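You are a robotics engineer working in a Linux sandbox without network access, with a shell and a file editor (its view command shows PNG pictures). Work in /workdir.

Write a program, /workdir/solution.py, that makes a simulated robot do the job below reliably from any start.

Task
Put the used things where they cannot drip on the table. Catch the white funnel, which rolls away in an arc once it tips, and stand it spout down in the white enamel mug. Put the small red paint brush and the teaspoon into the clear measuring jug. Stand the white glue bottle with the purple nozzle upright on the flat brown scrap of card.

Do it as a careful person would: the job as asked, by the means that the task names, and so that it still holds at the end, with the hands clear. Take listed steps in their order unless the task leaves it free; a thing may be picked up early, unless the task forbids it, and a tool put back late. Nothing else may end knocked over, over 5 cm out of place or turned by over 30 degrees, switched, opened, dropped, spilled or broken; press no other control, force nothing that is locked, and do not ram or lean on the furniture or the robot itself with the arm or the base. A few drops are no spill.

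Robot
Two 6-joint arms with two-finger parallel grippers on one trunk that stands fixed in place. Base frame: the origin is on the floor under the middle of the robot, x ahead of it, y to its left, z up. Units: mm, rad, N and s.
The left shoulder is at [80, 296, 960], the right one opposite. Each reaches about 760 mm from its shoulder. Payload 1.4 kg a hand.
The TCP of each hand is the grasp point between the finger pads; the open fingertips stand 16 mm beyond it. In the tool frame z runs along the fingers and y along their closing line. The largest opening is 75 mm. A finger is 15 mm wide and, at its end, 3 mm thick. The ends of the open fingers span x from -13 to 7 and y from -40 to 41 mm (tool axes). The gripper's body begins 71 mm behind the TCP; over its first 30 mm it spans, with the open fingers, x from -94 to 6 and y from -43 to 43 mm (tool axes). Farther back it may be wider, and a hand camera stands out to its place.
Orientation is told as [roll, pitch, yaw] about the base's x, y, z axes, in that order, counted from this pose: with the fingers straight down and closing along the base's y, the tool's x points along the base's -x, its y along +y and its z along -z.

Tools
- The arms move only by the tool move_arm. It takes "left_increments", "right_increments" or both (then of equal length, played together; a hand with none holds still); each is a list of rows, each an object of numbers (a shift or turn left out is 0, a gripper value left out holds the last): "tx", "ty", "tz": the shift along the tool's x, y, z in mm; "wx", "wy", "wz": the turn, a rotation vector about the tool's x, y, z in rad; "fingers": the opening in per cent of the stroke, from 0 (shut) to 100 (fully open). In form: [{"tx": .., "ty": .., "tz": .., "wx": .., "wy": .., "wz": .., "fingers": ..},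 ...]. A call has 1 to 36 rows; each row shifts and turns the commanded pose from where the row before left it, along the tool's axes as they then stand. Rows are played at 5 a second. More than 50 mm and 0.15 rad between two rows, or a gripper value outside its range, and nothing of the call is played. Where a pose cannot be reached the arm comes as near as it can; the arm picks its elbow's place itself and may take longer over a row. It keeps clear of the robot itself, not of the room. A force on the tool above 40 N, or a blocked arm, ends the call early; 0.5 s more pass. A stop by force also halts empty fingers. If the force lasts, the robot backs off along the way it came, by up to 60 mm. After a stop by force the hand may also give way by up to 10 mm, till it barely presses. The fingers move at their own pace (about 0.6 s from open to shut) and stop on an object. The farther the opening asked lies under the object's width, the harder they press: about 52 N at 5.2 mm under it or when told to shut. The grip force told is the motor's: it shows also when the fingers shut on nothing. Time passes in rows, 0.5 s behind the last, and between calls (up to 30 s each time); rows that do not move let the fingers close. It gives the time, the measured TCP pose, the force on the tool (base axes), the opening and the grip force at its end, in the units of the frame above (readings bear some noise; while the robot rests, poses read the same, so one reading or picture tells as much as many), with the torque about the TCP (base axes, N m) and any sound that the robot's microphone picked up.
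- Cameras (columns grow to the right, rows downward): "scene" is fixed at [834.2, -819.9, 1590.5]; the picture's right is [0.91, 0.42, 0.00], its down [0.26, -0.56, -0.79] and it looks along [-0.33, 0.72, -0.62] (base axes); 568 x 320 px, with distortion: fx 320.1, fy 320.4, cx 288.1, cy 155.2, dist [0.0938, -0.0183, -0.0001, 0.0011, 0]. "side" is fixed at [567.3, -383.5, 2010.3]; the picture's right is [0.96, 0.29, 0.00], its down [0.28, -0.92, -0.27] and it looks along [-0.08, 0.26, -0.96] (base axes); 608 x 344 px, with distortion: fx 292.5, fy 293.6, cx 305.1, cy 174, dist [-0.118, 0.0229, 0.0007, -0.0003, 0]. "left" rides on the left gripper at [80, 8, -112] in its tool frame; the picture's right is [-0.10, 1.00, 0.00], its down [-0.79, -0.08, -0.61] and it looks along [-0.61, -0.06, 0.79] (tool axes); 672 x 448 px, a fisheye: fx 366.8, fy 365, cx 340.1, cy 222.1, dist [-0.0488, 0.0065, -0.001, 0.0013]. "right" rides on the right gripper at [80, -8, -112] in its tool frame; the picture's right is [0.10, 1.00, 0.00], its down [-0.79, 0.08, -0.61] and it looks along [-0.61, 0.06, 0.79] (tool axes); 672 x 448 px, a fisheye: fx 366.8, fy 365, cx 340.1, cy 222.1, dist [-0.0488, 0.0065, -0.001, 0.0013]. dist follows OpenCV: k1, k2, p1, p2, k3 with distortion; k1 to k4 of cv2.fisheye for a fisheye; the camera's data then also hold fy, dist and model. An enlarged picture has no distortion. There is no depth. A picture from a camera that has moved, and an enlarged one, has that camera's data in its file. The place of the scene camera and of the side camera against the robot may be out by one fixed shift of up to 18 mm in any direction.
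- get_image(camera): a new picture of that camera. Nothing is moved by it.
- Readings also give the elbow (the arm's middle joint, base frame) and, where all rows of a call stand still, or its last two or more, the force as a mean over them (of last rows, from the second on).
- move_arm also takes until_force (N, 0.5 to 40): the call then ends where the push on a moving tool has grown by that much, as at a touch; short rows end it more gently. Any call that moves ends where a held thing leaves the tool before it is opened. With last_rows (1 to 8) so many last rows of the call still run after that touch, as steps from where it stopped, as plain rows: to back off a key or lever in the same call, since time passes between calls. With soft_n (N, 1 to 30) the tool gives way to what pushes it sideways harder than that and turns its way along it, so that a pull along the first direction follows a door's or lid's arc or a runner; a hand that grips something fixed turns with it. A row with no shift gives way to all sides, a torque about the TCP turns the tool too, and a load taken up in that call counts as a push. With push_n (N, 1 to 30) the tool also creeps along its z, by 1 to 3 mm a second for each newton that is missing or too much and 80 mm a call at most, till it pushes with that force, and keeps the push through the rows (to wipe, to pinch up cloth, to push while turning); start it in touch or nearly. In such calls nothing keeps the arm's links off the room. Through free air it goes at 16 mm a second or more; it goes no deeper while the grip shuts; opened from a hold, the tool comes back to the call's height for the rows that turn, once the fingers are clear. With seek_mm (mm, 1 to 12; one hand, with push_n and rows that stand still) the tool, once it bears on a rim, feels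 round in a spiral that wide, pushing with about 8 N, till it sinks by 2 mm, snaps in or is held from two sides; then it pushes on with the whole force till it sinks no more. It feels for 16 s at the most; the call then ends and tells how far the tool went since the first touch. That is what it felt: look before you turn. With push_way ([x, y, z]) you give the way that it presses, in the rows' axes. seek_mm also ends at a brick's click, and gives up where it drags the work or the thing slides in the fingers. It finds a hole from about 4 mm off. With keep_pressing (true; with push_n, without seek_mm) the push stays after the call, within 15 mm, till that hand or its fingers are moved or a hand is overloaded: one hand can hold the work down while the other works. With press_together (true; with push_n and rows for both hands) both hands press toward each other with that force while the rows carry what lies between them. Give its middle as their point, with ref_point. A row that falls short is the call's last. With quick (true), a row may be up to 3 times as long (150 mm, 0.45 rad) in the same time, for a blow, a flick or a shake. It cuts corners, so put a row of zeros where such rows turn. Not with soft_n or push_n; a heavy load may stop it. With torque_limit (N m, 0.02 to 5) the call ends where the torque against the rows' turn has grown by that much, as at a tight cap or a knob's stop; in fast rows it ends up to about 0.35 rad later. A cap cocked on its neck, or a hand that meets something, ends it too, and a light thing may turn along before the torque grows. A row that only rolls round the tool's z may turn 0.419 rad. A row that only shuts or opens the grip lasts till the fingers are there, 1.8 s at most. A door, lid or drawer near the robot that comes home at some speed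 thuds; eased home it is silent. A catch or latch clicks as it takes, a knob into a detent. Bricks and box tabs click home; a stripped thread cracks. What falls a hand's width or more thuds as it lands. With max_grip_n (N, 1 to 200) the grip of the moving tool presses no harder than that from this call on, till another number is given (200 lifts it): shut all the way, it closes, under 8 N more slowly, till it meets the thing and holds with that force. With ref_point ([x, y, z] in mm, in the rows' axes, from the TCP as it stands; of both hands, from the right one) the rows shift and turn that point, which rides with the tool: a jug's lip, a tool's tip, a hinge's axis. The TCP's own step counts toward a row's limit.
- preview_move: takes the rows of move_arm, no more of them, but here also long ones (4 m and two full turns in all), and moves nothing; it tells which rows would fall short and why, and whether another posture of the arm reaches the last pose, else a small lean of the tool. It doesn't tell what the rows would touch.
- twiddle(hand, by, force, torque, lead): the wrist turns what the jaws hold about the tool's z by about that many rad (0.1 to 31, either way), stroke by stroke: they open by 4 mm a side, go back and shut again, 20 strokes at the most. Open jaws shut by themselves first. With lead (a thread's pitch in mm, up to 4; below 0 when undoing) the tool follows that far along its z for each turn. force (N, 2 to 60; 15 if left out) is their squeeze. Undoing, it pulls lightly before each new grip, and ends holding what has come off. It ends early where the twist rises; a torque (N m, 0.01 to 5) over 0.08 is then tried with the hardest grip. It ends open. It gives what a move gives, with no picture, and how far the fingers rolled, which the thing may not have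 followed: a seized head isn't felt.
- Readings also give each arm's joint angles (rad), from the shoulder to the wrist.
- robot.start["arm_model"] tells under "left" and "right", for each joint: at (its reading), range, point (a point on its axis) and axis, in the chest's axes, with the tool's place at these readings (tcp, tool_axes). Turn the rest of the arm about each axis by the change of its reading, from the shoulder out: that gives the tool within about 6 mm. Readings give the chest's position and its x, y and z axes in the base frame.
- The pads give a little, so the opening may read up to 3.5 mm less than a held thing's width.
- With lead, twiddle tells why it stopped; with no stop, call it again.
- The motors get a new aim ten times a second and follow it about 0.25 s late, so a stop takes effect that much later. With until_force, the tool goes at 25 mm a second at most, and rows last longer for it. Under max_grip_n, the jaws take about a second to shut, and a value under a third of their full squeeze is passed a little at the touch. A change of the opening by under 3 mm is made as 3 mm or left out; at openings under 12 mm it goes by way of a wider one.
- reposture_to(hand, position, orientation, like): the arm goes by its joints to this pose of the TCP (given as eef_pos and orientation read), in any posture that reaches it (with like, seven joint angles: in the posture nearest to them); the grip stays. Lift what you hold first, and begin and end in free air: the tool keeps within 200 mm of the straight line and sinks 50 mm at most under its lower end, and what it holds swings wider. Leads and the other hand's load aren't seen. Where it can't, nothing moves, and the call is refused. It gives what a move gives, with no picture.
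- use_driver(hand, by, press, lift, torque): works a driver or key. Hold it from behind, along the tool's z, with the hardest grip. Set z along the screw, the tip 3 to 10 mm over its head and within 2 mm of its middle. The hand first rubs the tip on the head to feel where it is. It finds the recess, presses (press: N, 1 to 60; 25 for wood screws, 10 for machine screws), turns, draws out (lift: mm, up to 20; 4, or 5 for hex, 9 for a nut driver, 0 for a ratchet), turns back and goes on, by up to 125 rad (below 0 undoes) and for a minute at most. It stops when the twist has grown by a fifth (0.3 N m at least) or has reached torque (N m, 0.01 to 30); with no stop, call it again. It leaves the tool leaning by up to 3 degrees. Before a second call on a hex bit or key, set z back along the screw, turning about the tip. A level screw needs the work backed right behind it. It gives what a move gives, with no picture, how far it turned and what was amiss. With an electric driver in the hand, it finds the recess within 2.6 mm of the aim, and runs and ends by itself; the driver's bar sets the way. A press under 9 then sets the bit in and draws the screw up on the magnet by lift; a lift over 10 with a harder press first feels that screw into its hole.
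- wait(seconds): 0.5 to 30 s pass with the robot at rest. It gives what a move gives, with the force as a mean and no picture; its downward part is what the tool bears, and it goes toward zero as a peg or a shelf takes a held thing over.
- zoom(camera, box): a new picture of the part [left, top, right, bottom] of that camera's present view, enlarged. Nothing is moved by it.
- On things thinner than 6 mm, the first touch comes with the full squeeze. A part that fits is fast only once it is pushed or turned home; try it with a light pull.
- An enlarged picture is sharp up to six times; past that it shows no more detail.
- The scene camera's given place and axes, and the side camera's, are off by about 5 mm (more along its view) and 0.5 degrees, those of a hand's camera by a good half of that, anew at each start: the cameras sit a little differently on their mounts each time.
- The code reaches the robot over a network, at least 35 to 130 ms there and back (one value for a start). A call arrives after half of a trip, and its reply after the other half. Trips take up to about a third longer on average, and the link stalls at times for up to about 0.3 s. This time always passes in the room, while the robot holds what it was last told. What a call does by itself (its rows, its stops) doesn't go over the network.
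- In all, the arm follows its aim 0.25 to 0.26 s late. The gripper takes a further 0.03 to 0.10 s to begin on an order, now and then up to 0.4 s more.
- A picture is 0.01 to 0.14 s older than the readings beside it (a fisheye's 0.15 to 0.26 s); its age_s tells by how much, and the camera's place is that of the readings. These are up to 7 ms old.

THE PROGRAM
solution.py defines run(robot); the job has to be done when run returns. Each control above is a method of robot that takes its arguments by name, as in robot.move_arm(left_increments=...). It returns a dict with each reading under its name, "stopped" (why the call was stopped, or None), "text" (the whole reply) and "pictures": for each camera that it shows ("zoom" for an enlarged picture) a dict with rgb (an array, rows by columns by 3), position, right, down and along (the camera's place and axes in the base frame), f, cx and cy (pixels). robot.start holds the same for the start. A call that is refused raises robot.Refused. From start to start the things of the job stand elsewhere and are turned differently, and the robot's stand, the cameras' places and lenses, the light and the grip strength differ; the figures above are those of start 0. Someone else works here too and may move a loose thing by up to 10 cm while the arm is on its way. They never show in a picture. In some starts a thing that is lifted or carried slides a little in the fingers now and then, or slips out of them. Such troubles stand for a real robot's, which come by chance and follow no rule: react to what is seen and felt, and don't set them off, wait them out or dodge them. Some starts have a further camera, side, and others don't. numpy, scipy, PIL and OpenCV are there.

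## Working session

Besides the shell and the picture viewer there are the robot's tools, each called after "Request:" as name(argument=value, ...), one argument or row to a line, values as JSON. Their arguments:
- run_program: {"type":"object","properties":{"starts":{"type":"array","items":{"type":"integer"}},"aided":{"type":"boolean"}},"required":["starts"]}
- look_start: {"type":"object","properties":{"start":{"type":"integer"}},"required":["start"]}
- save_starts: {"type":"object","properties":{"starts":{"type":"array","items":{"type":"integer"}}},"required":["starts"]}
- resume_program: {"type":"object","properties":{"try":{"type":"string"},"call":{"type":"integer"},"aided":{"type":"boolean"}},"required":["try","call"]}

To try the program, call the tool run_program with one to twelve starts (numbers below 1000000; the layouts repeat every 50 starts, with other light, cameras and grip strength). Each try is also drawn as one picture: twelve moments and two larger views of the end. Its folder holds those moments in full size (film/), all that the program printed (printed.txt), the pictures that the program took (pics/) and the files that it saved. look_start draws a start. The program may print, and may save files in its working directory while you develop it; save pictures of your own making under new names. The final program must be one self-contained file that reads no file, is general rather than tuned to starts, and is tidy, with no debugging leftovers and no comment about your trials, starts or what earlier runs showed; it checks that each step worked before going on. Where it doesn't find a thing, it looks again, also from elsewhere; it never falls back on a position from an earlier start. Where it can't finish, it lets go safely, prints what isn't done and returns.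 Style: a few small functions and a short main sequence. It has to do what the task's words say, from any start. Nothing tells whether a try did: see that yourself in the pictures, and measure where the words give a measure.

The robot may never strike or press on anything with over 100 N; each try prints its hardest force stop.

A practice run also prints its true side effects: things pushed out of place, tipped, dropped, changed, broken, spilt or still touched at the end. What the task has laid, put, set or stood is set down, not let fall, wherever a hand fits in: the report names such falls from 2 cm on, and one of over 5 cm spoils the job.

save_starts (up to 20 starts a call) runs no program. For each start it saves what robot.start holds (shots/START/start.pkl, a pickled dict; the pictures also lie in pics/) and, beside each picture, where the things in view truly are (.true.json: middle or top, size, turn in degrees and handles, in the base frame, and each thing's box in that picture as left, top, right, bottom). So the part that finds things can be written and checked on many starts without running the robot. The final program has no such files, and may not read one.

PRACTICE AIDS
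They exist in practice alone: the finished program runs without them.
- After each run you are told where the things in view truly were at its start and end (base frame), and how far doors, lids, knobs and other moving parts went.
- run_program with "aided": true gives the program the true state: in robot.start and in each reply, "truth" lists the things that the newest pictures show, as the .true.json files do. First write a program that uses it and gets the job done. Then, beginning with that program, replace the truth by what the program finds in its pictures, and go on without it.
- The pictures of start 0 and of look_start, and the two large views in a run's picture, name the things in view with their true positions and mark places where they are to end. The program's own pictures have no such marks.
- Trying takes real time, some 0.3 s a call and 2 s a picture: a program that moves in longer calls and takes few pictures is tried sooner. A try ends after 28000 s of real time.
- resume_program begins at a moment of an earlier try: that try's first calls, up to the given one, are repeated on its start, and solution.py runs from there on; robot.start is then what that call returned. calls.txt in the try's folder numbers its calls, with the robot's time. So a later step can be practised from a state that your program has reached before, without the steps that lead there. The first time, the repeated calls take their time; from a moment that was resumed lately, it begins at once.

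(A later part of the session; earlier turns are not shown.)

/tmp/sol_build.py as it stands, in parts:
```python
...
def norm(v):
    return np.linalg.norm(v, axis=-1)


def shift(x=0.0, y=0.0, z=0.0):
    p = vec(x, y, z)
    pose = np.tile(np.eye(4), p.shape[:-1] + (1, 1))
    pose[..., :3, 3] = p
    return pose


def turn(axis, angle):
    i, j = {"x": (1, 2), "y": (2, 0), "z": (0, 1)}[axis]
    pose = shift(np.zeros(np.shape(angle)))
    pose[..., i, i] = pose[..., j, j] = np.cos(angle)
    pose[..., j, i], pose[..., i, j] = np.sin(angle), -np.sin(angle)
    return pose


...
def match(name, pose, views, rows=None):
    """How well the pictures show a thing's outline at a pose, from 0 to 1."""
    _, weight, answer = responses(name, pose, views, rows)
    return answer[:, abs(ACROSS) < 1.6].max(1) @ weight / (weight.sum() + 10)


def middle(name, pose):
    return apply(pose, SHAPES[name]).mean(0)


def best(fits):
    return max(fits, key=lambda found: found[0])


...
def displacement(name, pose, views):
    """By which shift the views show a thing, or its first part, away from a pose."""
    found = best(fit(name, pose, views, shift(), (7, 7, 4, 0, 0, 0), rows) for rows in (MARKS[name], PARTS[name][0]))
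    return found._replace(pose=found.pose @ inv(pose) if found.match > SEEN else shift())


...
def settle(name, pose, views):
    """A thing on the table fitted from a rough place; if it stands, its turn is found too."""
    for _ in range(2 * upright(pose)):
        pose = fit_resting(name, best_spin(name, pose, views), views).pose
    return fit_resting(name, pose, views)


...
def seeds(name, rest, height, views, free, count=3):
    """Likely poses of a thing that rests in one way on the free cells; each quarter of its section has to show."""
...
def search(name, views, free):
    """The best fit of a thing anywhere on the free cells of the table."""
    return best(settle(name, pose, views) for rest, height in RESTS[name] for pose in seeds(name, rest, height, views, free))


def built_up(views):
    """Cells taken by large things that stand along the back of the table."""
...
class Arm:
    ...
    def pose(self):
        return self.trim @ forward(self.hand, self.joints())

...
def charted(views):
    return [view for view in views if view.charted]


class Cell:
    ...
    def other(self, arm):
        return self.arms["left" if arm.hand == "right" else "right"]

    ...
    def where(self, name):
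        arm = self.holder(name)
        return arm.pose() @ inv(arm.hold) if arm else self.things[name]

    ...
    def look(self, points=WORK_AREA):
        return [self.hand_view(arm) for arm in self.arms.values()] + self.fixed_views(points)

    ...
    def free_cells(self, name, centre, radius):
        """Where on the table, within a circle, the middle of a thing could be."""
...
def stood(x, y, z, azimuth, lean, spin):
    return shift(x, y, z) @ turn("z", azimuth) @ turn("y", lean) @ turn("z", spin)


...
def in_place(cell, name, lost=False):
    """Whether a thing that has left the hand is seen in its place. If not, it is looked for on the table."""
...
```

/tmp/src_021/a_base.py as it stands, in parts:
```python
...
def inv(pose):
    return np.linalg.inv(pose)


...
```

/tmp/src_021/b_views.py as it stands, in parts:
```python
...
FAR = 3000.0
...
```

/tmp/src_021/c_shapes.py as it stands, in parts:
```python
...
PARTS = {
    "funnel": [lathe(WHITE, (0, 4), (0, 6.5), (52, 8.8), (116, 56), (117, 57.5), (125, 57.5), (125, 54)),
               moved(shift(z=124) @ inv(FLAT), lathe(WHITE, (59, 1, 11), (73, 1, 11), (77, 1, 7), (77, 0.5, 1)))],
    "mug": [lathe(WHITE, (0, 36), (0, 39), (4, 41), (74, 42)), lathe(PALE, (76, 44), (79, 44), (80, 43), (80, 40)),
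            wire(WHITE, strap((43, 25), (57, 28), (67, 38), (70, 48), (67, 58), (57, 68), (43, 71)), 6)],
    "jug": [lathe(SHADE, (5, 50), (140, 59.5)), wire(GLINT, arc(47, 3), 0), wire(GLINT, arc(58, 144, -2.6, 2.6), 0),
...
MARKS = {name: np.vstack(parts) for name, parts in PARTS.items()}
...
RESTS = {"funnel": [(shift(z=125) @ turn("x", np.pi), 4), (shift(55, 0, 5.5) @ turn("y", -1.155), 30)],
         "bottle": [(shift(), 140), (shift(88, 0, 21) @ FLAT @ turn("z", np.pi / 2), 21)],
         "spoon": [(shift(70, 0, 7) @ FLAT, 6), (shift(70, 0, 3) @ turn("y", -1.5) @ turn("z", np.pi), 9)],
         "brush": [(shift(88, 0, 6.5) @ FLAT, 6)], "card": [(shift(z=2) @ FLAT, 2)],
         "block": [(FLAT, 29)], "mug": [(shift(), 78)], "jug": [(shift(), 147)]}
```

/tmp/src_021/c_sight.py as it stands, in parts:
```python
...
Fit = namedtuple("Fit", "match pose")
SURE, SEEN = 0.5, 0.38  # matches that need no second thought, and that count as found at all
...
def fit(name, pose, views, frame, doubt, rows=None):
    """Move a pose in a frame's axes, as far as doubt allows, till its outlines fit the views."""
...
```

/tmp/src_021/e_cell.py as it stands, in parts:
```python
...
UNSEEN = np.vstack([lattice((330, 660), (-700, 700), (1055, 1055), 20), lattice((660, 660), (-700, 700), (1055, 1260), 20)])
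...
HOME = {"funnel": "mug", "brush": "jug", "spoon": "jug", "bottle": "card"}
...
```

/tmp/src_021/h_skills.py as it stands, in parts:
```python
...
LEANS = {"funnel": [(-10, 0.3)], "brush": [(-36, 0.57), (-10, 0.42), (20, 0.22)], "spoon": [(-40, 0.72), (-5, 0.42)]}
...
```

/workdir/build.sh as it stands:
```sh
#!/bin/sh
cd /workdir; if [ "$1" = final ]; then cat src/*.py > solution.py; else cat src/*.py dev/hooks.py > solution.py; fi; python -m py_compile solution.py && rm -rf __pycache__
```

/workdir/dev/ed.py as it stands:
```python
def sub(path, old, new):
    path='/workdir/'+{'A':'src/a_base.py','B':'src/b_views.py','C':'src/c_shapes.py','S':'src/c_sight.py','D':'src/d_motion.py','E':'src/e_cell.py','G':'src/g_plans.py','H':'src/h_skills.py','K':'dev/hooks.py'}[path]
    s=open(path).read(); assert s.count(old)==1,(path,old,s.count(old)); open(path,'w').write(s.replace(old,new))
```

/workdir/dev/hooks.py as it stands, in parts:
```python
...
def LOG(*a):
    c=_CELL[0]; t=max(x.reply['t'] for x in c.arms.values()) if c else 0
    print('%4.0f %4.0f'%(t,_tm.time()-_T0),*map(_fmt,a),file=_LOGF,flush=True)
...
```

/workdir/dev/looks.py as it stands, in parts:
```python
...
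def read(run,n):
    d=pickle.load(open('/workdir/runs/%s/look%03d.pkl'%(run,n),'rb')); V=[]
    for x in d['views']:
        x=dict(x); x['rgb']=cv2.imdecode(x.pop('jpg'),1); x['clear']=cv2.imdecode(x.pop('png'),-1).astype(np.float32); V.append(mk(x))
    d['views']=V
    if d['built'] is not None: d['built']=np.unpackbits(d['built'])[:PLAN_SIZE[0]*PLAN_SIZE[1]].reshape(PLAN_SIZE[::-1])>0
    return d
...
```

```bash
cd /workdir/dev; export OMP_NUM_THREADS=1; (python t_hold.py bottle > /tmp/h2.txt & python t_hold.py funnel > /tmp/h3.txt; wait); for f in 0 1 2 3; do echo "== $f $(wc -l < /tmp/h$f.txt)"; [ $f = 0 ] && P=ck_up || P=.; grep $P /tmp/h$f.txt | sed 's/>/> /' | awk '{a=$6+0; b=$7+0; if (a>8||b>8) print}' | cut -c1-140; done
```

```text
== 0 124
1913 28 ck_up w1 C  10>  11 [-9  4  1 13] [-4 11  0  8] ch [-3 -3] -5 21 41 26 42 34 32 41 27
1917 25 ck_up w8 C  14>  10 [ -9 -11   2   6] [-6 -8  0  3] ch [-3  2] 1 58 59
1922 25 ck_up w7 C  12>   9 [8 8 0 1] [6 7 1 2] ch [ 3 -1] -1 66 67
1941 31 ck_up w1 C  11>   6 [-5  1 10 19] [-3  1  5 13] ch [0 3] -2 34 37 33 40 32 38 28 42
2017 24 ck_up w8 C  11>   9 [-7 -9 -2  4] [-5 -8  1  6] ch [-1 -2] -0 63 62
2017 30 ck_up w8 C  10>   9 [  2 -10   1   1] [ 2 -9 -1  0] ch [1 2] 0 71 72
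2049 21 ck_up w8 C  10>   2 [ 0 -1 10 25] [ 1  0  1 13] ch [-2  6] -3 71 73
212 26 ck_up w8 C  11>   3 [ 1  1 11 26] [ 2  3  0 10] ch [-1  7] 5 61 65
22118 29 ck_up w1 C  11>  14 [-5 -7  7 15] [ 3 -9 10 15] ch [-6  0] 4 23 32 30 31 30 26 30 33
22121 31 ck_up w8 C  10>   7 [  2 -10   0   2] [ 1 -7  0  1] ch [-3 -1] -1 69 69
== 1 62
1917 20 k_way w24 U  10>   3 [ 5 -1  8 10] [ 2 -1  2  3] ch [0 0] 1 46 35 51 52
1922 20 k_way w24 U   9>  18 [0 5 8 9] [-9 11 11 12] ch [-1 -1] -0 37 39 57 55
1926 16 k_way w24 U  10>   6 [8 0 6 7] [-1  3  5  5] ch [-1  1] 1 57 49 64 63
2017 16 ck_up w24 C   9>  10 [ 0 -9 -1  0] [  0 -10  -1  -1] ch [0 0] -0 65 64
2017 17 k_way w24 U  10>   3 [ 5 -3  9 10] [ 2 -1  2  4] ch [0 1] 1 42 24 49 50 49 48 33 37 33 24
2026 17 k_way w24 U  10>   2 [-9 -4  2  3] [-1 -2  0  0] ch [0 0] -0 56 45 65 64
2049 15 ck_up w24 C   9>   5 [-2  9  0  0] [1 5 0 1] ch [2 1] 1 70 70
2111 30 k_way w24 U   9>  11 [1 7 4 6] [-4 -7  8  9] ch [ 0 -1] 0 54 57 65 65
212 21 k_way w24 U  10>   5 [-8  2  6  6] [ 5 -1  1  2] ch [ 2 -5] -2 37 42 54 60
== 2 91
191 53 k_way w41 U  10>   2 [9 2 4 3] [-1 -1  1  1] ch [ 1 -1] 1 38 39 50 48 50 51 50 48 33 46
1917 38 ck_up w28 U  21>  21 [-18 -10   2   2] [-18 -10   2   3] ch [0 0] -0 55 0 52 52
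1917 39 k_way w28 U  14>  11 [-9 -2 11 11] [-11   0   1   1] ch [1 0] -0 41 27 40 39 40 39 38 38 22 12
1917 40 k_way w28 U  13>  12 [-6 -5 11 11] [-11  -1   3   3] ch [ 0 -1] -1 42 24 43 43 43 44 43 43 41 15
1917 41 k_way w28 U  14>  14 [-7 -6 11 12] [-14   0   1   2] ch [ 1 -1] -0 45 16 47 49 48 48 47 47 42 37
1917 42 k_way w28 U  15>  12 [-10  -2  11  11] [-11   0   3   3] ch [0 0] 0 38 18 39 42 42 41 42 40 37 13
1917 43 k_way w28 U  17>  13 [-15   1   8   9] [-13   1   3   4] ch [0 0] 0 40 28 46 44 45 45 45 47 40 13
1917 44 k_way w28 U  28>  25 [-27  -5   3   4] [-24  -8   0   1] ch [0 0] 0 64 32 59 58
1917 45 k_way w28 U  25>  26 [-24  -8  -2   0] [-24  -7  -2   0] ch [0 0] 0 64 37 59 58
1922 40 k_way w41 U   9>   7 [ 6 -4  5  5] [ 4 -5  2  2] ch [-1  0] 0 51 54 50 50
1926 78 k_way w29 U  10>   5 [10  0 -2  0] [-4 -2 -1  1] ch [-1  1] 1 51 22 49 52 52 51 52 50 28 13
1927 37 ck_up w41 U  10>   7 [-6 -7  2  3] [-6 -3  1  1] ch [ 0 -1] 0 62 49 60 60
1941 38 ck_up w28 U   9>   8 [-8 -2  1  1] [-8 -1  1  1] ch [1 0] 0 58 39 51 54
1941 39 k_way w28 U   9>   7 [-4  5  6  7] [-7  3 -1 -1] ch [1 1] 1 51 48 57 57
1941 40 k_way w28 U   9>   8 [-8  2 -2 -1] [-7  2 -2  0] ch [-1  1] 0 51 36 58 57
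2017 37 ck_up w28 U  20>  20 [-17  -9   3   3] [-18  -8  -1  -1] ch [2 0] 0 56 33 51 52
2017 38 k_way w28 U  22>   8 [-22  -2   4   3] [-8  2  2  1] ch [1 1] -1 41 41 39 42 40 41 39 39 22 19
2017 39 k_way w28 U   9>  10 [-8  3  1  2] [-9  1  1  1] ch [-1  0] 0 43 42 47 47 46 47 49 47 23 19
2026 48 k_way w28 U   9>   3 [ 8 -1  2  3] [-1 -1 -3 -3] ch [3 2] 0 54 16 48 49 49 50 47 44 40 36
2031 29 ck_up w29 U   9>   7 [-6  7  0  2] [-6  4 -1  0] ch [1 1] 0 60 22 57 54
2031 30 k_way w29 U  10>   7 [-9  0  3  4] [-5  5  1  1] ch [0 0] 0 60 37 56 56
2049 36 k_way w40 U  15>   2 [12 -1  9 10] [2 1 0 0] ch [0 0] -1 39 14 43 41 42 41 44 44 22 23
207 43 ck_up w41 U  36>  36 [-27  24   1   1] [-28  23  -1   0] ch [0 0] 0 61 49 51 50
207 44 k_way w40 U  32>  35 [-25  19   5   6] [-26  24   1   1] ch [-1 -1] -0 44 48 53 54
207 45 k_way w40 U  35>  36 [-25  24   1   1] [-25  25   1   2] ch [0 0] 0 46 46 55 55
2111 53 k_way w40 U  15>   4 [ 5  7 12 14] [ 0 -3  3  5] ch [0 0] -1 48 0 50 53
2112 48 ck_up w40 U  10>   9 [ 5 -9  1  2] [ 4 -9  0  1] ch [0 0] -0 35 0 32 29 27 32 28 32 21 30
2112 49 k_way w38 U  26>   6 [23  0 13 16] [ 5 -1  2  5] ch [ 1 -2] -1 59 0 54 56
212 40 k_way w41 U  13>  14 [-2  5 12 12] [ 5  7 11 11] ch [ 0 -2] 1 41 46 49 49 45 47 48 51 32 41
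212 41 k_way w41 U  12>   6 [5 6 9 9] [3 4 3 3] ch [1 0] 0 43 43 50 48
215 40 k_way w29 U   6>   9 [ 0  3 -5 -5] [-1  6 -6 -6] ch [ 2 -1] -1 64 0 67 66
216 40 k_way w41 U   9>   6 [-3  7  5  4] [-5  2  2  2] ch [0 0] 0 48 45 53 54
22104 37 ck_up w40 U  15>  15 [-13  -8   1   2] [-13  -7   0   0] ch [0 0] 0 61 51 48 49 51 54 50 50 26 23
22104 38 k_way w40 U  13>  17 [-10  -7   6   5] [-15  -6   2   2] ch [ 1 -1] 0 49 50 46 46 47 47 37 46 30 31
22104 39 k_way w40 U  16>  16 [-14  -6   2   2] [-15  -5   1   1] ch [0 0] -0 49 48 45 45 44 45 44 45 28 30
22128 37 ck_up w28 U   6>   9 [-5  3  1  1] [-8  4  0  0] ch [1 0] 0 59 43 51 53
22128 38 k_way w28 U  28>  25 [-19   9  19  20] [-10   9  22  22] ch [-3  4] -5 32 0 37 40 41 39 25 40 18 32
22128 39 k_way w28 U  23>  22 [-3  7 21 22] [-5  8 20 20] ch [ 2 -2] 0 32 0 39 39 38 39 37 40 32 24
== 3 184
1917 5 k_way w16 C  12>   9 [ -6 -11   3  33] [-5 -7  2 32] ch [1 3] -1 53 54
1917 6 sight w16 C   9>  10 [-6 -7  2 32] [-6 -8  2 33] ch [0 0] 1 54 56
1917 7 sight w16 C  11>  10 [-6 -8  2 32] [-6 -8  2 31] ch [0 0] -1 55 54
1917 8 _over w7 U   7>  11 [-5 -5 -1 42] [-5 -8  5 51] ch [-13   3] 7 34 33 32 47 47 48 46 20 19 16
1917 9 k_way w7 C  12>  14 [-11   3  -3  -1] [-13   0  -2  -1] ch [ 3 -2] 0 35 36 35 36 38 36 39 25
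1917 10 k_way w7 C  12>  14 [-12  -1  -2   1] [-14  -1  -1   2] ch [ 0 -1] -0 37 41 41 41 38 39 38 41
1922 5 k_way w16 C   7>   9 [ 4  6  1 28] [ 6  6  0 28] ch [-2  1] 0 55 54
1922 6 sight w16 C   8>   9 [ 6  6 -1 28] [ 6  7 -1 28] ch [0 1] 0 58 59
1922 7 sight w16 C   9>   9 [ 6  7  0 28] [ 6  7 -1 29] ch [0 0] 0 57 59
1922 8 _over w7 U  11>  11 [ 7  8 -2 32] [ 9  4  4 40] ch [-1  0] 1 58 58 50 53
1922 9 k_way w7 C  11>  10 [11  0  0  6] [10  0  0  6] ch [-1  0] 1 55 55
1922 10 k_way w7 C  10>  10 [10 -1  0  5] [10 -1  0  5] ch [0 0] 0 54 54
1941 8 _over w7 C   9>   7 [-8  2 -3 29] [-6 -2  1 31] ch [-3  2] 1 55 61
1941 9 k_way w7 C  10>   9 [-9  4  0  5] [-7  5  0  4] ch [-1  1] -0 58 58
1945 9 k_way w6 C   7>   9 [ 4 -5  3  7] [ 6 -6  0  4] ch [2 4] 0 56 56
2017 5 k_way w16 C  14>  12 [ -7 -12   3  33] [-7 -9  1 32] ch [0 3] 0 60 60
2017 6 sight w16 C  13>  14 [ -8 -10   1  32] [ -9 -10   1  32] ch [0 0] 1 53 52
2017 7 sight w16 C  13>  13 [ -8 -10   1  33] [-9 -9  0 32] ch [1 1] -1 53 52
2017 8 _over w7 C  18>  16 [-16  -7  -3  30] [-11 -10  -5  23] ch [-5  5] 5 65 64
2017 9 k_way w7 C  17>  16 [-16  -6   0   2] [-12 -10  -1   0] ch [-3  4] 0 51 50
2017 10 k_way w7 C  16>  15 [-11 -11  -2   1] [-12  -9  -1   2] ch [ 1 -2] -0 54 54
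2031 4 ck_up w16 C  13>   5 [-11  -6   2   2] [-5 -1  1 -1] ch [-2  6] -3 63 66
2031 5 k_way w16 C   9>   6 [-1 -8  5 31] [-1 -3  5 30] ch [3 3] -3 44 42 43 44 41 42 41 16
2031 6 sight w16 C   9>   6 [-2 -7  6 31] [-1 -3  4 29] ch [0 3] -1 41 43 42 41 37 38 21 18
2036 6 ck_up w17 C  17>  19 [-1 16  0  0] [ 0 19  1  0] ch [-1  1] -1 60 61
2036 7 k_way w17 C  16>  18 [ 8 14 -1 28] [ 8 16  2 31] ch [2 1] -0 48 51 47 43 45 44 17 18
2036 8 sight w17 C  18>  19 [10 15  0 29] [11 15 -1 27] ch [-1  1] 0 46 46 46 46 39 44 27 18
2036 9 sight w17 C  18>  19 [10 15 -1 28] [ 8 17  1 30] ch [3 2] 0 45 44 45 43 45 43 29 20
2036 10 _over w6 C  19>  19 [ 6 18  0 36] [11 16  2 37] ch [-4  3] 2 47 48 47 47 27 48 24 21
2036 11 k_way w6 C  15>  17 [ 10 -12   0   4] [ 11 -13  -1   3] ch [-2  2] 1 47 47 47 47 47 47 32 23
2036 12 k_way w6 C  16>  16 [ 11 -12   0   3] [ 11 -12  -1   2] ch [0 1] 0 42 43 42 42 44 42 21 43
2112 8 _over w7 U  10>   8 [ 3  6 -7 25] [ 4 -7  0 34] ch [0 0] 1 45 47 34 38 37 35 26 28 25 23
212 8 _over w7 C   9>   3 [-2  8 -2 51] [-3  1  1 50] ch [-8  3] 4 47 57
212 9 k_way w7 C   9>   5 [1 8 3 8] [0 5 1 5] ch [1 1] 3 53 54
215 15 ck_up w7 C  14>  18 [-3  0 13 78] [-8 -1 16 80] ch [1 0] 3 59 58
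215 16 k_way w7 C  19>  19 [-19  -1   2   9] [-19   0   2   9] ch [0 1] 0 40 40 40 40 28 41 22 17
215 17 k_way w7 C  18>  19 [-18  -2   1   7] [-19  -1   1   7] ch [ 1 -1] -0 37 37 36 38 25 21 25 17
216 13 _over w7 U  10>   7 [-9 -3  2 52] [-4 -4  3 56] ch [-3  2] 5 45 45 48 51 50 50 51 48 21 18
22121 5 k_way w14 C  22>  13 [-13 -15   9  62] [-7 -9  5 56] ch [-3  8] -1 53 56
22121 6 sight w14 C  12>  11 [-7 -9  5 56] [-6 -8  5 57] ch [-1  2] 1 62 62
22121 7 sight w14 C  11>  10 [-5 -8  4 57] [-5 -8  4 57] ch [-1  2] 1 62 62
22121 8 _over w8 U  11>  11 [-7 -8  0 59] [-6 -8  4 65] ch [-2  0] 1 46 47 45 44 48 45 48 44 29 20
22121 9 k_way w8 C   7>   9 [-7  0 -2  5] [-9  0  0  6] ch [-3 -2] 3 53 51
22121 10 k_way w8 C   9>   9 [-9 -1  1  3] [-9  0  1  4] ch [ 0 -1] 0 49 49 50 50 50 51 36 23
22128 8 sight w16 C   9>   9 [-7  2  5 40] [-7  2  5 40] ch [0 0] 0 56 56
22128 10 _over w8 U  12>   8 [-11   5  -2  42] [-8  0 -1 43] ch [ 1 -1] 0 45 50 42 42 47 41 46 42 24 21
22128 11 k_way w8 C  19>   7 [-6 17  7 13] [-3  6  1  7] ch [-10   9] 2 44 52 51 51 29 47 23 26
22128 12 k_way w8 C   9>   8 [-2  9  0  4] [-3  7  0  3] ch [-1  0] -0 45 47 45 46 45 47 27 26
```

```bash
cd /workdir/dev; python - <<'E'
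from ed import sub
sub('A','[(0, 0, 5, 40), (-50, 0, 0, 38)]','[(0, 0, 5, 40), (-62, 0, 0, 40)]')
sub('S','''    """By which shift the views show a thing, or its first part, away from a pose."""
    found = best(fit(name, pose, views, shift(), (7, 7, 4, 0, 0, 0), rows) for rows in (MARKS[name], PARTS[name][0]))
    return found._replace(pose=found.pose @ inv(pose) if found.match > SEEN else shift())
''','''    """By which shift the views show a thing, or its first part, away from a pose. The slim spoon is easily mistaken."""
    for sag in sags:
        found = best(fit(name, shift(z=-sag) @ pose, views, shift(), (7, 7, 4, 0, 0, 0), rows)
                     for rows in (MARKS[name], PARTS[name][0]))
        if found.match > (SURE if name == "spoon" else SEEN):
            return found._replace(pose=found.pose @ inv(pose))
    return Fit(0.0, shift())
''')
sub('S','def displacement(name, pose, views):','def displacement(name, pose, views, sags=(0,)):')
sub('H','''        change = displacement(arm.thing, cell.where(arm.thing), charted(views)).pose
''','''        sags = (0, 12, 24) if arm.thing == "bottle" else (0,)
        change = displacement(arm.thing, cell.where(arm.thing), charted(views), sags).pose
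''')
sub('H','''            found = best([found, other._replace(match=other.match - 0.06 - 0.2 * abs(pivot))])
''','''            doubt = 0.06 + 0.2 * abs(pivot) + 0.4 * max(0.55 - other.match, 0)
            found = best([found, other._replace(match=other.match - doubt)])
''')
sub('H','if not seen and found.match < SEEN:','if not seen and not found.match:')
sub('S','''    """The best fit of a thing anywhere on the free cells of the table."""
    return best(settle(name, pose, views) for rest, height in RESTS[name] for pose in seeds(name, rest, height, views, free))
''','''    """Fits of a thing at its likeliest places on the free cells of the table."""
    return [settle(name, pose, views) for rest, height in RESTS[name] for pose in seeds(name, rest, height, views, free)]
''')
sub('E','''        self.chart, self.first_views, self.built, self.fixtures = None, [], None, UNSEEN
        self.things, self.done, self.laid = {}, set(), {name: [] for name in HOME}
''','''        self.chart, self.built, self.fixtures = None, None, UNSEEN
        self.things, self.first_seen, self.done, self.laid = {}, {}, set(), {name: [] for name in HOME}
''')
sub('E','self.first_views, self.built = fixed, built_up(fixed + views)','self.built = built_up(fixed + views)')
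sub('E','block = search("block", charted(fixed + views), self.free_cells("block", 0, FAR))','block = self.seek("block", charted(fixed + views))')
sub('E','''    def locate(self, name''','''    def seek(self, name, views, centre=0, radius=FAR):
        """The best fit of a thing on the table. What looked the same when it was first seen elsewhere doesn't count."""
        place, before = self.first_seen.get(name, (0, []))
        fits = [found for found in search(name, views, self.free_cells(name, centre, radius))
                if norm(middle(name, found.pose) - place) < 40 or found.match > match(name, found.pose, before) + 0.07]
        return best(fits + [Fit(0.0, shift())])

    def locate(self, name''')
sub('E','found = search(name, views, self.free_cells(name, 0, FAR))','found = self.seek(name, views)')
sub('E','''                other = search(name, views, self.free_cells(name, middle(name, old), radius))
                lookalike = match(name, other.pose, self.first_views)
                found = other if other.match > max(found.match, lookalike, SEEN) + 0.07 else found
''','''                other = self.seek(name, views, middle(name, old), radius)
                found = other if other.match > max(found.match, SEEN) + 0.07 else found
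''')
sub('E','''            self.things[name] = found.pose
            for content''','''            self.things[name] = found.pose
            self.first_seen.setdefault(name, (middle(name, found.pose), views))
            for content''')
sub('H','stray = search(name, views if lost else cell.look(), cell.free_cells(name, home[:3, 3], FAR if lost else 250))','stray = cell.seek(name, views if lost else charted(cell.look()))')
sub('H','[deliver] * 10','[deliver] * 14')
sub('K','lambda m,r,n,p,v:(LOG(','lambda m,r,n,p,v,*x:(LOG(')
E
cat > t_in.py <<'E'
from looks import *
def injug(d,name):
    views=charted(d['views']); home=d['things'][HOME[name]]
    poses = [home @ turn("z", azimuth) @ stood(x, 0, 5, 0, lean, 0) for azimuth in np.arange(12) * np.pi / 6 for x, lean in LEANS[name]]
    return best(fit(name, pose, views, pose @ shift(z=80), (9, 9, 4, 0.12, 0.12, 0.4)) for pose in poses).match
if __name__=='__main__':
  for run in sorted(glob.glob('/workdir/runs/019*')+glob.glob('/workdir/runs/02[0-2]*'))[int(sys.argv[1])::2]:
    run=run.split('/')[-1]; o=[]
    for l in open('/workdir/runs/%s/log.txt'%run):
        w=l.split()
        n=int(w[4]) if w[2:4]==['survey','dumped'] else int(w[3]) if len(w)>6 and w[2]=='look' and w[5]=='in_place' and int(w[6])<10 else None
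        if n is None: continue
        d=read(run,n)
        if 'brush' not in d['done'] and w[2]=='survey' or 'funnel' not in d['done'] or 'teaspoon' not in d['truth'] or 'spoon' in d['done']: continue
        o.append('%s%s%.0f'%(w[2][0],'+' if d['truth']['teaspoon']['centre'][2]>915 else '-',100*injug(d,'spoon')))
        if len(o)>4: break
    print(run,*o,flush=True)
E
export OMP_NUM_THREADS=1; (timeout 500 python t_in.py 0 > /tmp/i0.txt & timeout 500 python t_in.py 1 > /tmp/i1.txt; wait); cat /tmp/i0.txt /tmp/i1.txt | cut -d' ' -f2- | tr '\n' '|'
```

```text
l-32 l+42|l-31 l+34|l-37 s-29 s-30 l-38|019_start31|l-35 s-33 l+43|019_start49|l-35 l+35|l-34 l+43|l-36 s-32 l-35|l-30 s-34 l+44|l-32 l+35|l-30 l+43|l-33 l+36|l-32 l+38|l-27 s-31 l+43|l-33 l+39|l-34 l+43|l-36 l+39|019_start36|l-32 l+37|019_start7|l-34 l-38|l-35 l+45|l-36 s-34 l+34|l-36 l+35 l+36|l-38 l+44 l+44|021_start9|l-31 l+37|l-33 s+32 s+32 s+31 s+31|l-35 l+37|
```

```bash
cd /workdir/dev; python - <<'E'
from ed import sub
sub('H','''    if found.match > (0.33 if lost else 0.2):
''','''    if found.match > 0.2:
''')
sub('H','''            lost = arm.thing
            cell.things.pop(lost, None)
''','''            lost = arm.thing
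            over_home = lost and norm(cell.where(lost)[:2, 3] - cell.things[HOME[lost]][:2, 3]) < 120
            cell.things.pop(lost, None)
''')
sub('H','if lost and in_place(cell, lost, True):','if over_home and in_place(cell, lost, True):')
E
cd ..; ./build.sh; rm -rf runs/01[0-6]*/look*.pkl runs/*/pics
```

```text
(no output)
```

Request:
run_program(
  starts=[114,120,123,125,130,132,133,134],
  aided=true,
)

```text
start 114: the program ran to its end; ended at 589 s after 534 calls; force stops 0; side effects: none; picture: runs/025_start114/film.png
truly, at the start (base frame, mm): funnel middle [593.0, -55.0, 942.0], turned -4.0 degrees; enamel mug middle [638.0, 316.0, 920.0], turned 71.0 degrees; paint brush middle [439.0, -358.0, 887.0], turned -99.0 degrees; measuring jug middle [671.0, -320.0, 952.0], turned 143.0 degrees; teaspoon middle [431.0, -66.0, 887.0], turned -171.0 degrees; glue bottle middle [502.0, 238.0, 967.0], turned -177.0 degrees; scrap card middle [729.0, 40.0, 881.0], turned -90.0 degrees; sanding block middle [480.0, -700.0, 895.0], turned -90.0 degrees
truly, at the end (base frame, mm): funnel middle [639.0, 297.0, 946.0], turned -37.0 degrees; enamel mug middle [638.0, 316.0, 920.0], turned 71.0 degrees; paint brush middle [720.0, -332.0, 970.0], turned -180.0 degrees; measuring jug middle [671.0, -320.0, 952.0], turned 142.0 degrees; teaspoon middle [693.0, -331.0, 948.0], turned 177.0 degrees; glue bottle middle [731.0, 42.0, 970.0], turned 159.0 degrees; scrap card middle [729.0, 40.0, 881.0], turned -90.0 degrees
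truly, parts that move: cooler latch turns from 0 (shut) to 90 (open) degrees: -0 at the start, -0 to -0 on the way, -0 at the end; tool case clasp turns from 0 (shut) to 75 (open) degrees: 0 at the start, 0 to 0 on the way, 0 at the end; tool case lid turns from 0 (shut) to 105 (open) degrees: -0 at the start, -0 to -0 on the way, -0 at the end; plain end carrying handle turns from 0 (shut) to 168 (open) degrees: -0 at the start, -0 to -0 on the way, -0 at the end; cooler lid turns from 0 (shut) to 100 (open) degrees: -0 at the start, -0 to -0 on the way, -0 at the end; drain end carrying handle turns from 0 (shut) to 168 (open) degrees: -0 at the start, -0 to -0 on the way, -0 at the end
spoon: the spoon has moved

start 120: the program ran to its end; ended at 555 s after 457 calls; force stops 0; side effects: none; picture: runs/025_start120/film.png
truly, at the start (base frame, mm): funnel middle [601.0, 56.0, 942.0], turned 54.0 degrees; enamel mug middle [573.0, 349.0, 920.0], turned -40.0 degrees; paint brush middle [449.0, -314.0, 887.0], turned 65.0 degrees; measuring jug middle [682.0, -201.0, 952.0], turned 20.0 degrees; teaspoon middle [454.0, 67.0, 887.0], turned -112.0 degrees; glue bottle middle [443.0, 389.0, 967.0], turned -129.0 degrees; scrap card middle [729.0, 190.0, 881.0], turned -90.0 degrees; sanding block middle [480.0, -550.0, 895.0], turned -90.0 degrees
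truly, at the end (base frame, mm): funnel middle [557.0, 351.0, 946.0], turned -119.0 degrees; enamel mug middle [573.0, 349.0, 920.0], turned -40.0 degrees; paint brush middle [698.0, -206.0, 968.0], turned -180.0 degrees; measuring jug middle [682.0, -201.0, 952.0], turned 20.0 degrees; teaspoon middle [673.0, -213.0, 947.0], turned -177.0 degrees; glue bottle middle [730.0, 194.0, 970.0], turned 163.0 degrees; scrap card middle [729.0, 190.0, 881.0], turned -90.0 degrees; sanding block middle [480.0, -550.0, 895.0], turned -90.0 degrees
truly, parts that move: cooler latch turns from 0 (shut) to 90 (open) degrees: -0 at the start, -0 to -0 on the way, -0 at the end; tool case clasp turns from 0 (shut) to 75 (open) degrees: 0 at the start, 0 to 0 on the way, 0 at the end; cooler lid turns from 0 (shut) to 100 (open) degrees: -0 at the start, -0 to -0 on the way, -0 at the end; drain end carrying handle turns from 0 (shut) to 168 (open) degrees: -0 at the start, -0 to -0 on the way, -0 at the end

start 123: the program ran to its end; ended at 827 s after 675 calls; force stops 0; side effects: none; picture: runs/025_start123/film.png
truly, at the start (base frame, mm): funnel middle [575.0, -95.0, 942.0], turned -103.0 degrees; enamel mug middle [608.0, 300.0, 920.0], turned -97.0 degrees; paint brush middle [442.0, -420.0, 887.0], turned -66.0 degrees; measuring jug middle [676.0, -268.0, 952.0], turned -178.0 degrees; teaspoon middle [481.0, -233.0, 887.0], turned 173.0 degrees; glue bottle middle [476.0, 222.0, 967.0], turned 70.0 degrees; scrap card middle [729.0, 90.0, 881.0], turned -90.0 degrees; sanding block middle [480.0, -650.0, 895.0], turned -90.0 degrees
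truly, at the end (base frame, mm): funnel middle [619.0, 317.0, 946.0], turned 31.0 degrees; enamel mug middle [608.0, 300.0, 920.0], turned -97.0 degrees; paint brush middle [729.0, -262.0, 969.0], turned -169.0 degrees; measuring jug middle [676.0, -268.0, 952.0], turned -178.0 degrees; teaspoon middle [708.0, -265.0, 949.0], turned -162.0 degrees; glue bottle middle [731.0, 89.0, 970.0], turned 88.0 degrees; scrap card middle [729.0, 90.0, 881.0], turned -90.0 degrees
truly, parts that move: cooler latch turns from 0 (shut) to 90 (open) degrees: -0 at the start, -0 to -0 on the way, -0 at the end; tool case clasp turns from 0 (shut) to 75 (open) degrees: 0 at the start, 0 to 0 on the way, 0 at the end; plain end carrying handle turns from 0 (shut) to 168 (open) degrees: -0 at the start, -0 to -0 on the way, -0 at the end; tool case lid turns from 0 (shut) to 105 (open) degrees: -0 at the start, -0 to -0 on the way, -0 at the end; cooler lid turns from 0 (shut) to 100 (open) degrees: -0 at the start, -0 to -0 on the way, -0 at the end; drain end carrying handle turns from 0 (shut) to 168 (open) degrees: -0 at the start, -0 to -0 on the way, -0 at the end
spoon: the right arm stopped: stopped in row 7 (right hand): the held thing left the tool; the commanded pose is now the measured one
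spoon: the spoon has moved
spoon: the right arm stopped: stopped in row 7 (right hand): the held thing left the tool; the commanded pose is now the measured one

start 125: the program ran to its end; ended at 448 s after 398 calls; force stops 0; side effects: none; picture: runs/025_start125/film.png
truly, at the start (base frame, mm): funnel middle [563.0, 21.0, 942.0], turned -143.0 degrees; enamel mug middle [562.0, 295.0, 920.0], turned -22.0 degrees; paint brush middle [382.0, -282.0, 887.0], turned 92.0 degrees; measuring jug middle [574.0, -224.0, 952.0], turned -20.0 degrees; teaspoon middle [431.0, 39.0, 887.0], turned 95.0 degrees; glue bottle middle [407.0, 441.0, 967.0], turned -27.0 degrees; scrap card middle [679.0, 190.0, 881.0], turned -90.0 degrees; sanding block middle [430.0, -550.0, 895.0], turned -90.0 degrees
truly, at the end (base frame, mm): funnel middle [545.0, 310.0, 946.0], turned 121.0 degrees; enamel mug middle [562.0, 295.0, 920.0], turned -22.0 degrees; paint brush middle [596.0, -217.0, 970.0], turned -179.0 degrees; measuring jug middle [574.0, -224.0, 952.0], turned -20.0 degrees; teaspoon middle [579.0, -205.0, 947.0], turned -161.0 degrees; glue bottle middle [678.0, 189.0, 970.0], turned 17.0 degrees; scrap card middle [679.0, 190.0, 881.0], turned -90.0 degrees; sanding block middle [430.0, -550.0, 895.0], turned -90.0 degrees
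truly, parts that move: cooler latch turns from 0 (shut) to 90 (open) degrees: -0 at the start, -0 to -0 on the way, -0 at the end; tool case clasp turns from 0 (shut) to 75 (open) degrees: 0 at the start, 0 to 0 on the way, 0 at the end; drain end carrying handle turns from 0 (shut) to 168 (open) degrees: -0 at the start, -0 to -0 on the way, -0 at the end; cooler lid turns from 0 (shut) to 100 (open) degrees: -0 at the start, -0 to -0 on the way, -0 at the end

start 130: the program ran to its end; ended at 503 s after 445 calls; force stops 0; side effects: none; picture: runs/025_start130/film.png
truly, at the start (base frame, mm): funnel middle [550.0, 81.0, 942.0], turned 68.0 degrees; enamel mug middle [529.0, 282.0, 920.0], turned 109.0 degrees; paint brush middle [413.0, -246.0, 887.0], turned 0.0 degrees; measuring jug middle [658.0, -225.0, 952.0], turned -69.0 degrees; teaspoon middle [395.0, -43.0, 887.0], turned -111.0 degrees; glue bottle middle [401.0, 229.0, 967.0], turned -162.0 degrees; scrap card middle [679.0, 140.0, 881.0], turned -90.0 degrees; sanding block middle [430.0, -600.0, 895.0], turned -90.0 degrees
truly, at the end (base frame, mm): funnel middle [522.0, 268.0, 946.0], turned -172.0 degrees; enamel mug middle [529.0, 282.0, 920.0], turned 109.0 degrees; paint brush middle [698.0, -213.0, 972.0], turned 178.0 degrees; measuring jug middle [658.0, -226.0, 952.0], turned -69.0 degrees; teaspoon middle [655.0, -209.0, 935.0], turned -158.0 degrees; glue bottle middle [679.0, 142.0, 970.0], turned -175.0 degrees; scrap card middle [679.0, 140.0, 881.0], turned -90.0 degrees; sanding block middle [430.0, -600.0, 895.0], turned -90.0 degrees
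truly, parts that move: cooler latch turns from 0 (shut) to 90 (open) degrees: -0 at the start, -0 to -0 on the way, -0 at the end; plain end carrying handle turns from 0 (shut) to 168 (open) degrees: -0 at the start, -0 to -0 on the way, -0 at the end; tool case lid turns from 0 (shut) to 105 (open) degrees: -0 at the start, -0 to -0 on the way, -0 at the end; tool case clasp turns from 0 (shut) to 75 (open) degrees: 0 at the start, 0 to 0 on the way, 0 at the end; cooler lid turns from 0 (shut) to 100 (open) degrees: -0 at the start, -0 to -0 on the way, -0 at the end; drain end carrying handle turns from 0 (shut) to 168 (open) degrees: -0 at the start, -0 to -0 on the way, -0 at the end

start 132: the program ran to its end; ended at 514 s after 465 calls; force stops 0; side effects: none; picture: runs/025_start132/film.png
truly, at the start (base frame, mm): funnel middle [546.0, 131.0, 942.0], turned -110.0 degrees; enamel mug middle [538.0, 302.0, 920.0], turned -18.0 degrees; paint brush middle [379.0, -257.0, 887.0], turned 91.0 degrees; measuring jug middle [566.0, -287.0, 952.0], turned 104.0 degrees; teaspoon middle [455.0, 9.0, 887.0], turned -6.0 degrees; glue bottle middle [504.0, 432.0, 967.0], turned -120.0 degrees; scrap card middle [679.0, 190.0, 881.0], turned -90.0 degrees; sanding block middle [430.0, -550.0, 895.0], turned -90.0 degrees
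truly, at the end (base frame, mm): funnel middle [531.0, 313.0, 946.0], turned 46.0 degrees; enamel mug middle [538.0, 302.0, 920.0], turned -18.0 degrees; paint brush middle [606.0, -299.0, 970.0], turned 179.0 degrees; measuring jug middle [566.0, -287.0, 952.0], turned 104.0 degrees; teaspoon middle [582.0, -291.0, 944.0], turned -150.0 degrees; glue bottle middle [676.0, 189.0, 970.0], turned -86.0 degrees; scrap card middle [679.0, 190.0, 881.0], turned -90.0 degrees; sanding block middle [430.0, -550.0, 895.0], turned -90.0 degrees
truly, parts that move: cooler latch turns from 0 (shut) to 90 (open) degrees: -0 at the start, -0 to -0 on the way, -0 at the end; tool case clasp turns from 0 (shut) to 75 (open) degrees: 0 at the start, 0 to 0 on the way, 0 at the end; plain end carrying handle turns from 0 (shut) to 168 (open) degrees: -0 at the start, -0 to -0 on the way, -0 at the end; cooler lid turns from 0 (shut) to 100 (open) degrees: -0 at the start, -0 to -0 on the way, -0 at the end; drain end carrying handle turns from 0 (shut) to 168 (open) degrees: -0 at the start, -0 to -0 on the way, -0 at the end

start 133: the program ran to its end; ended at 442 s after 396 calls; force stops 0; side effects: none; picture: runs/025_start133/film.png
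truly, at the start (base frame, mm): funnel middle [558.0, -81.0, 942.0], turned 164.0 degrees; enamel mug middle [570.0, 307.0, 920.0], turned -158.0 degrees; paint brush middle [371.0, -464.0, 887.0], turned 76.0 degrees; measuring jug middle [588.0, -315.0, 952.0], turned 126.0 degrees; teaspoon middle [359.0, -107.0, 887.0], turned 77.0 degrees; glue bottle middle [424.0, 312.0, 967.0], turned 160.0 degrees; scrap card middle [679.0, 90.0, 881.0], turned -90.0 degrees; sanding block middle [430.0, -650.0, 895.0], turned -90.0 degrees
truly, at the end (base frame, mm): funnel middle [570.0, 302.0, 946.0], turned -136.0 degrees; enamel mug middle [570.0, 307.0, 920.0], turned -158.0 degrees; paint brush middle [590.0, -296.0, 972.0], turned 167.0 degrees; measuring jug middle [540.0, -282.0, 952.0], turned 126.0 degrees; teaspoon middle [570.0, -284.0, 954.0], turned 13.0 degrees; glue bottle middle [684.0, 90.0, 970.0], turned 158.0 degrees; scrap card middle [679.0, 90.0, 881.0], turned -90.0 degrees; sanding block middle [430.0, -650.0, 895.0], turned -90.0 degrees
truly, parts that move: cooler latch turns from 0 (shut) to 90 (open) degrees: -0 at the start, -0 to -0 on the way, -0 at the end; tool case clasp turns from 0 (shut) to 75 (open) degrees: 0 at the start, 0 to 0 on the way, 0 at the end; tool case lid turns from 0 (shut) to 105 (open) degrees: -0 at the start, -0 to -0 on the way, -0 at the end; plain end carrying handle turns from 0 (shut) to 168 (open) degrees: -0 at the start, -0 to -0 on the way, -0 at the end; cooler lid turns from 0 (shut) to 100 (open) degrees: -0 at the start, -0 to -0 on the way, -0 at the end; drain end carrying handle turns from 0 (shut) to 168 (open) degrees: -0 at the start, -0 to -0 on the way, -0 at the end

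start 134: the program ran to its end; ended at 477 s after 391 calls; force stops 0; side effects: none; picture: runs/025_start134/film.png
truly, at the start (base frame, mm): funnel middle [591.0, 16.0, 942.0], turned 97.0 degrees; enamel mug middle [593.0, 319.0, 920.0], turned -168.0 degrees; paint brush middle [428.0, -361.0, 887.0], turned -61.0 degrees; measuring jug middle [641.0, -178.0, 952.0], turned -105.0 degrees; teaspoon middle [432.0, -17.0, 887.0], turned 179.0 degrees; glue bottle middle [454.0, 170.0, 967.0], turned -104.0 degrees; scrap card middle [729.0, 140.0, 881.0], turned -90.0 degrees; sanding block middle [480.0, -600.0, 895.0], turned -90.0 degrees
truly, at the end (base frame, mm): funnel middle [598.0, 314.0, 946.0], turned -138.0 degrees; enamel mug middle [593.0, 319.0, 920.0], turned -168.0 degrees; paint brush middle [683.0, -164.0, 971.0], turned -178.0 degrees; measuring jug middle [641.0, -178.0, 952.0], turned -105.0 degrees; teaspoon middle [661.0, -169.0, 950.0], turned -160.0 degrees; glue bottle middle [454.0, 170.0, 967.0], turned -104.0 degrees; scrap card middle [729.0, 140.0, 881.0], turned -90.0 degrees; sanding block middle [480.0, -600.0, 895.0], turned -90.0 degrees
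truly, parts that move: cooler latch turns from 0 (shut) to 90 (open) degrees: -0 at the start, -0 to -0 on the way, -0 at the end; plain end carrying handle turns from 0 (shut) to 168 (open) degrees: -0 at the start, -0 to -0 on the way, -0 at the end; tool case clasp turns from 0 (shut) to 75 (open) degrees: 0 at the start, 0 to 0 on the way, 0 at the end; cooler lid turns from 0 (shut) to 100 (open) degrees: -0 at the start, -0 to -0 on the way, -0 at the end
bottle: the left arm stopped: left hand out of reach, approached as far as the arm can
bottle: the left arm stopped: left hand out of reach, approached as far as the arm can
bottle: the left arm stopped: left hand out of reach, approached as far as the arm can
bottle: the left arm stopped: left hand out of reach, approached as far as the arm can
bottle: the left arm stopped: left hand out of reach, approached as far as the arm can
bottle: the left arm stopped: left hand out of reach, approached as far as the arm can
bottle: the left arm stopped: left hand out of reach, approached as far as the arm can
bottle: the left arm stopped: left hand out of reach, approached as far as the arm can
bottle: the left arm stopped: left hand out of reach, approached as far as the arm can
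bottle: the left arm stopped: left hand out of reach, approached as far as the arm can
bottle: the left arm stopped: left hand out of reach, approached as far as the arm can
bottle: the left arm stopped: left hand out of reach, approached as far as the arm can
bottle: the left arm stopped: left hand out of reach, approached as far as the arm can
bottle: the left arm stopped: left hand out of reach, approached as far as the arm can
bottle: the left arm stopped: left hand out of reach, approached as far as the arm can
bottle: the left arm stopped: left hand out of reach, approached as far as the arm can
bottle: the left arm stopped: left hand out of reach, approached as far as the arm can
Not done: the bottle is not in its place.
```

```bash
cd /workdir; awk '/DELIVER bottle/{f=1} f' runs/025_start134/log.txt | head -24 | cut -c1-200; echo ...; grep -n "locate jug\|DELIVER\|SET_DOWN\|LET_GO\|TROUBLE\|TAKE\|IN_PLACE" runs/025_start133/log.txt | cut -c1-150
```

```text
 436  652 DELIVER bottle
 446  660   look 31 deliver update 11 l [-3.6 -0.5 4.0] r [0.4 1.3 0.2]
 446  660    locate bottle 0.63  moved 0.0 err [11.0 -11.4 0.5] true tilt 0 yaw -104.0 low 0
 446  660    locate card 0.65  moved 0.0 err [9.1 -16.7 1.0] true tilt 0 yaw -90.0 low 0
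 446  660 PICK_UP bottle
 446  660 CHOOSE bottle
 446  668  plan bottle left by_cap card 16.81 tool z [0.9 0.3 0.0] [1.0 0.1 0.0] down [738 123 883] [-0.0 -0.0 1.0]
 446  672 TAKE ('left', 'by_cap', 'card')
 454  674     fingers l 70 69.80
 454  674     route 2
 460  676 !! TROUBLE in send : the left arm stopped: left hand out of reach, approached as far as the arm can
 460  676 DELIVER bottle
 460  677     route 1
 461  677 !! TROUBLE in send : the left arm stopped: left hand out of reach, approached as far as the arm can
 461  677 DELIVER bottle
 461  677     route 1
 462  678 !! TROUBLE in send : the left arm stopped: left hand out of reach, approached as far as the arm can
 462  678 DELIVER bottle
 462  678     route 1
 463  678 !! TROUBLE in send : the left arm stopped: left hand out of reach, approached as far as the arm can
 463  678 DELIVER bottle
 463  678     route 1
 464  678 !! TROUBLE in send : the left arm stopped: left hand out of reach, approached as far as the arm can
 464  679 DELIVER bottle
...
2:  12    4 DELIVER funnel
18:  80  182    locate jug 0.56 first 0.56 false 0.25 [601 -314 958] err [10.3 3.5 1.5] true tilt 0 yaw 126.0 low 0
26:  80  304 TAKE ('right', 'by_spout', None)
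51: 141  351 TAKE ('left', 'by_rim', 'mug')
64: 163  375 LET_GO
69: 174  389 DELIVER funnel
79: 187  403 SET_DOWN ('left', 'by_rim', 'mug')
85: 198  413 LET_GO
89: 211  422 IN_PLACE funnel True best 0.53 err [7.3 4.3 0.4] true tilt 172 yaw -136.0 low -8 est tilt 8
90: 211  422 DELIVER brush
92: 214  452    locate jug 0.64 first 0.27 false 0.56 moved 58.7 err [9.2 2.7 1.5] true tilt 0 yaw 126.0 low 0
100: 214  460 TAKE ('right', 'by_handle', 'jug')
124: 265  497    locate jug 0.64  moved 0.3 err [9.0 2.5 1.5] true tilt 0 yaw 126.0 low 0
125: 265  497 SET_DOWN ('right', 'by_handle', 'jug')
128: 275  502 LET_GO
132: 284  509 IN_PLACE brush True best 0.55 err [14.4 2.6 3.1] true tilt 76 yaw -180.0 low 3 est tilt 14
133: 284  509 DELIVER spoon
135: 288  517    locate jug 0.63  moved 0.3 err [9.2 2.6 1.5] true tilt 0 yaw 126.0 low 0
142: 288  531 TAKE ('right', 'by_handle', 'jug')
166: 331  565    locate jug 0.62  moved 0.6 err [8.8 2.2 1.5] true tilt 0 yaw 126.0 low 0
174: 339  574    locate jug 0.64  moved 0.4 err [8.7 2.6 1.5] true tilt 0 yaw 126.0 low 0
175: 339  574 SET_DOWN ('right', 'by_handle', 'jug')
178: 349  580 LET_GO
183: 362  609 IN_PLACE spoon True best 0.36 err [16.5 -6.8 -5.6] true tilt 92 yaw 13.0 low 4 est tilt 20
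184: 362  609 DELIVER bottle
193: 372  628 TAKE ('left', 'by_body', 'card')
219: 416  660 SET_DOWN ('left', 'by_body', 'card')
226: 430  677 LET_GO
231: 442  684 IN_PLACE bottle True best 0.51 err [8.1 4.4 -2.5] true tilt 0 yaw 158.0 low 3 est tilt 0
```

```bash
cd /workdir; tail -24 runs/025_start134/calls.txt | head -10; cat > solution.py <<'E'
import numpy as np, cv2
def run(robot):
    print(robot.start['text'][:2500]); print(list(robot.start))
    out=[cv2.resize(robot.get_image(camera=cam)['pictures'][cam]['rgb'],(900,510)) for cam in ('side','scene')]
    cv2.imwrite('/workdir/dev/my.png',np.hstack(out)[...,::-1])
    r=robot.move_arm(left_increments=[{'tx':0.0}]*2); print(r['text'][-400:],r['left_joint angles'])
E
```

```text
368 447.1 s zoom
369 447.2 s zoom
370 447.3 s zoom
371 447.4 s zoom
372 447.5 s zoom
373 454.2 s move_arm
374 457.4 s move_arm
375 460.0 s move_arm
376 461.2 s move_arm
377 462.3 s move_arm
```

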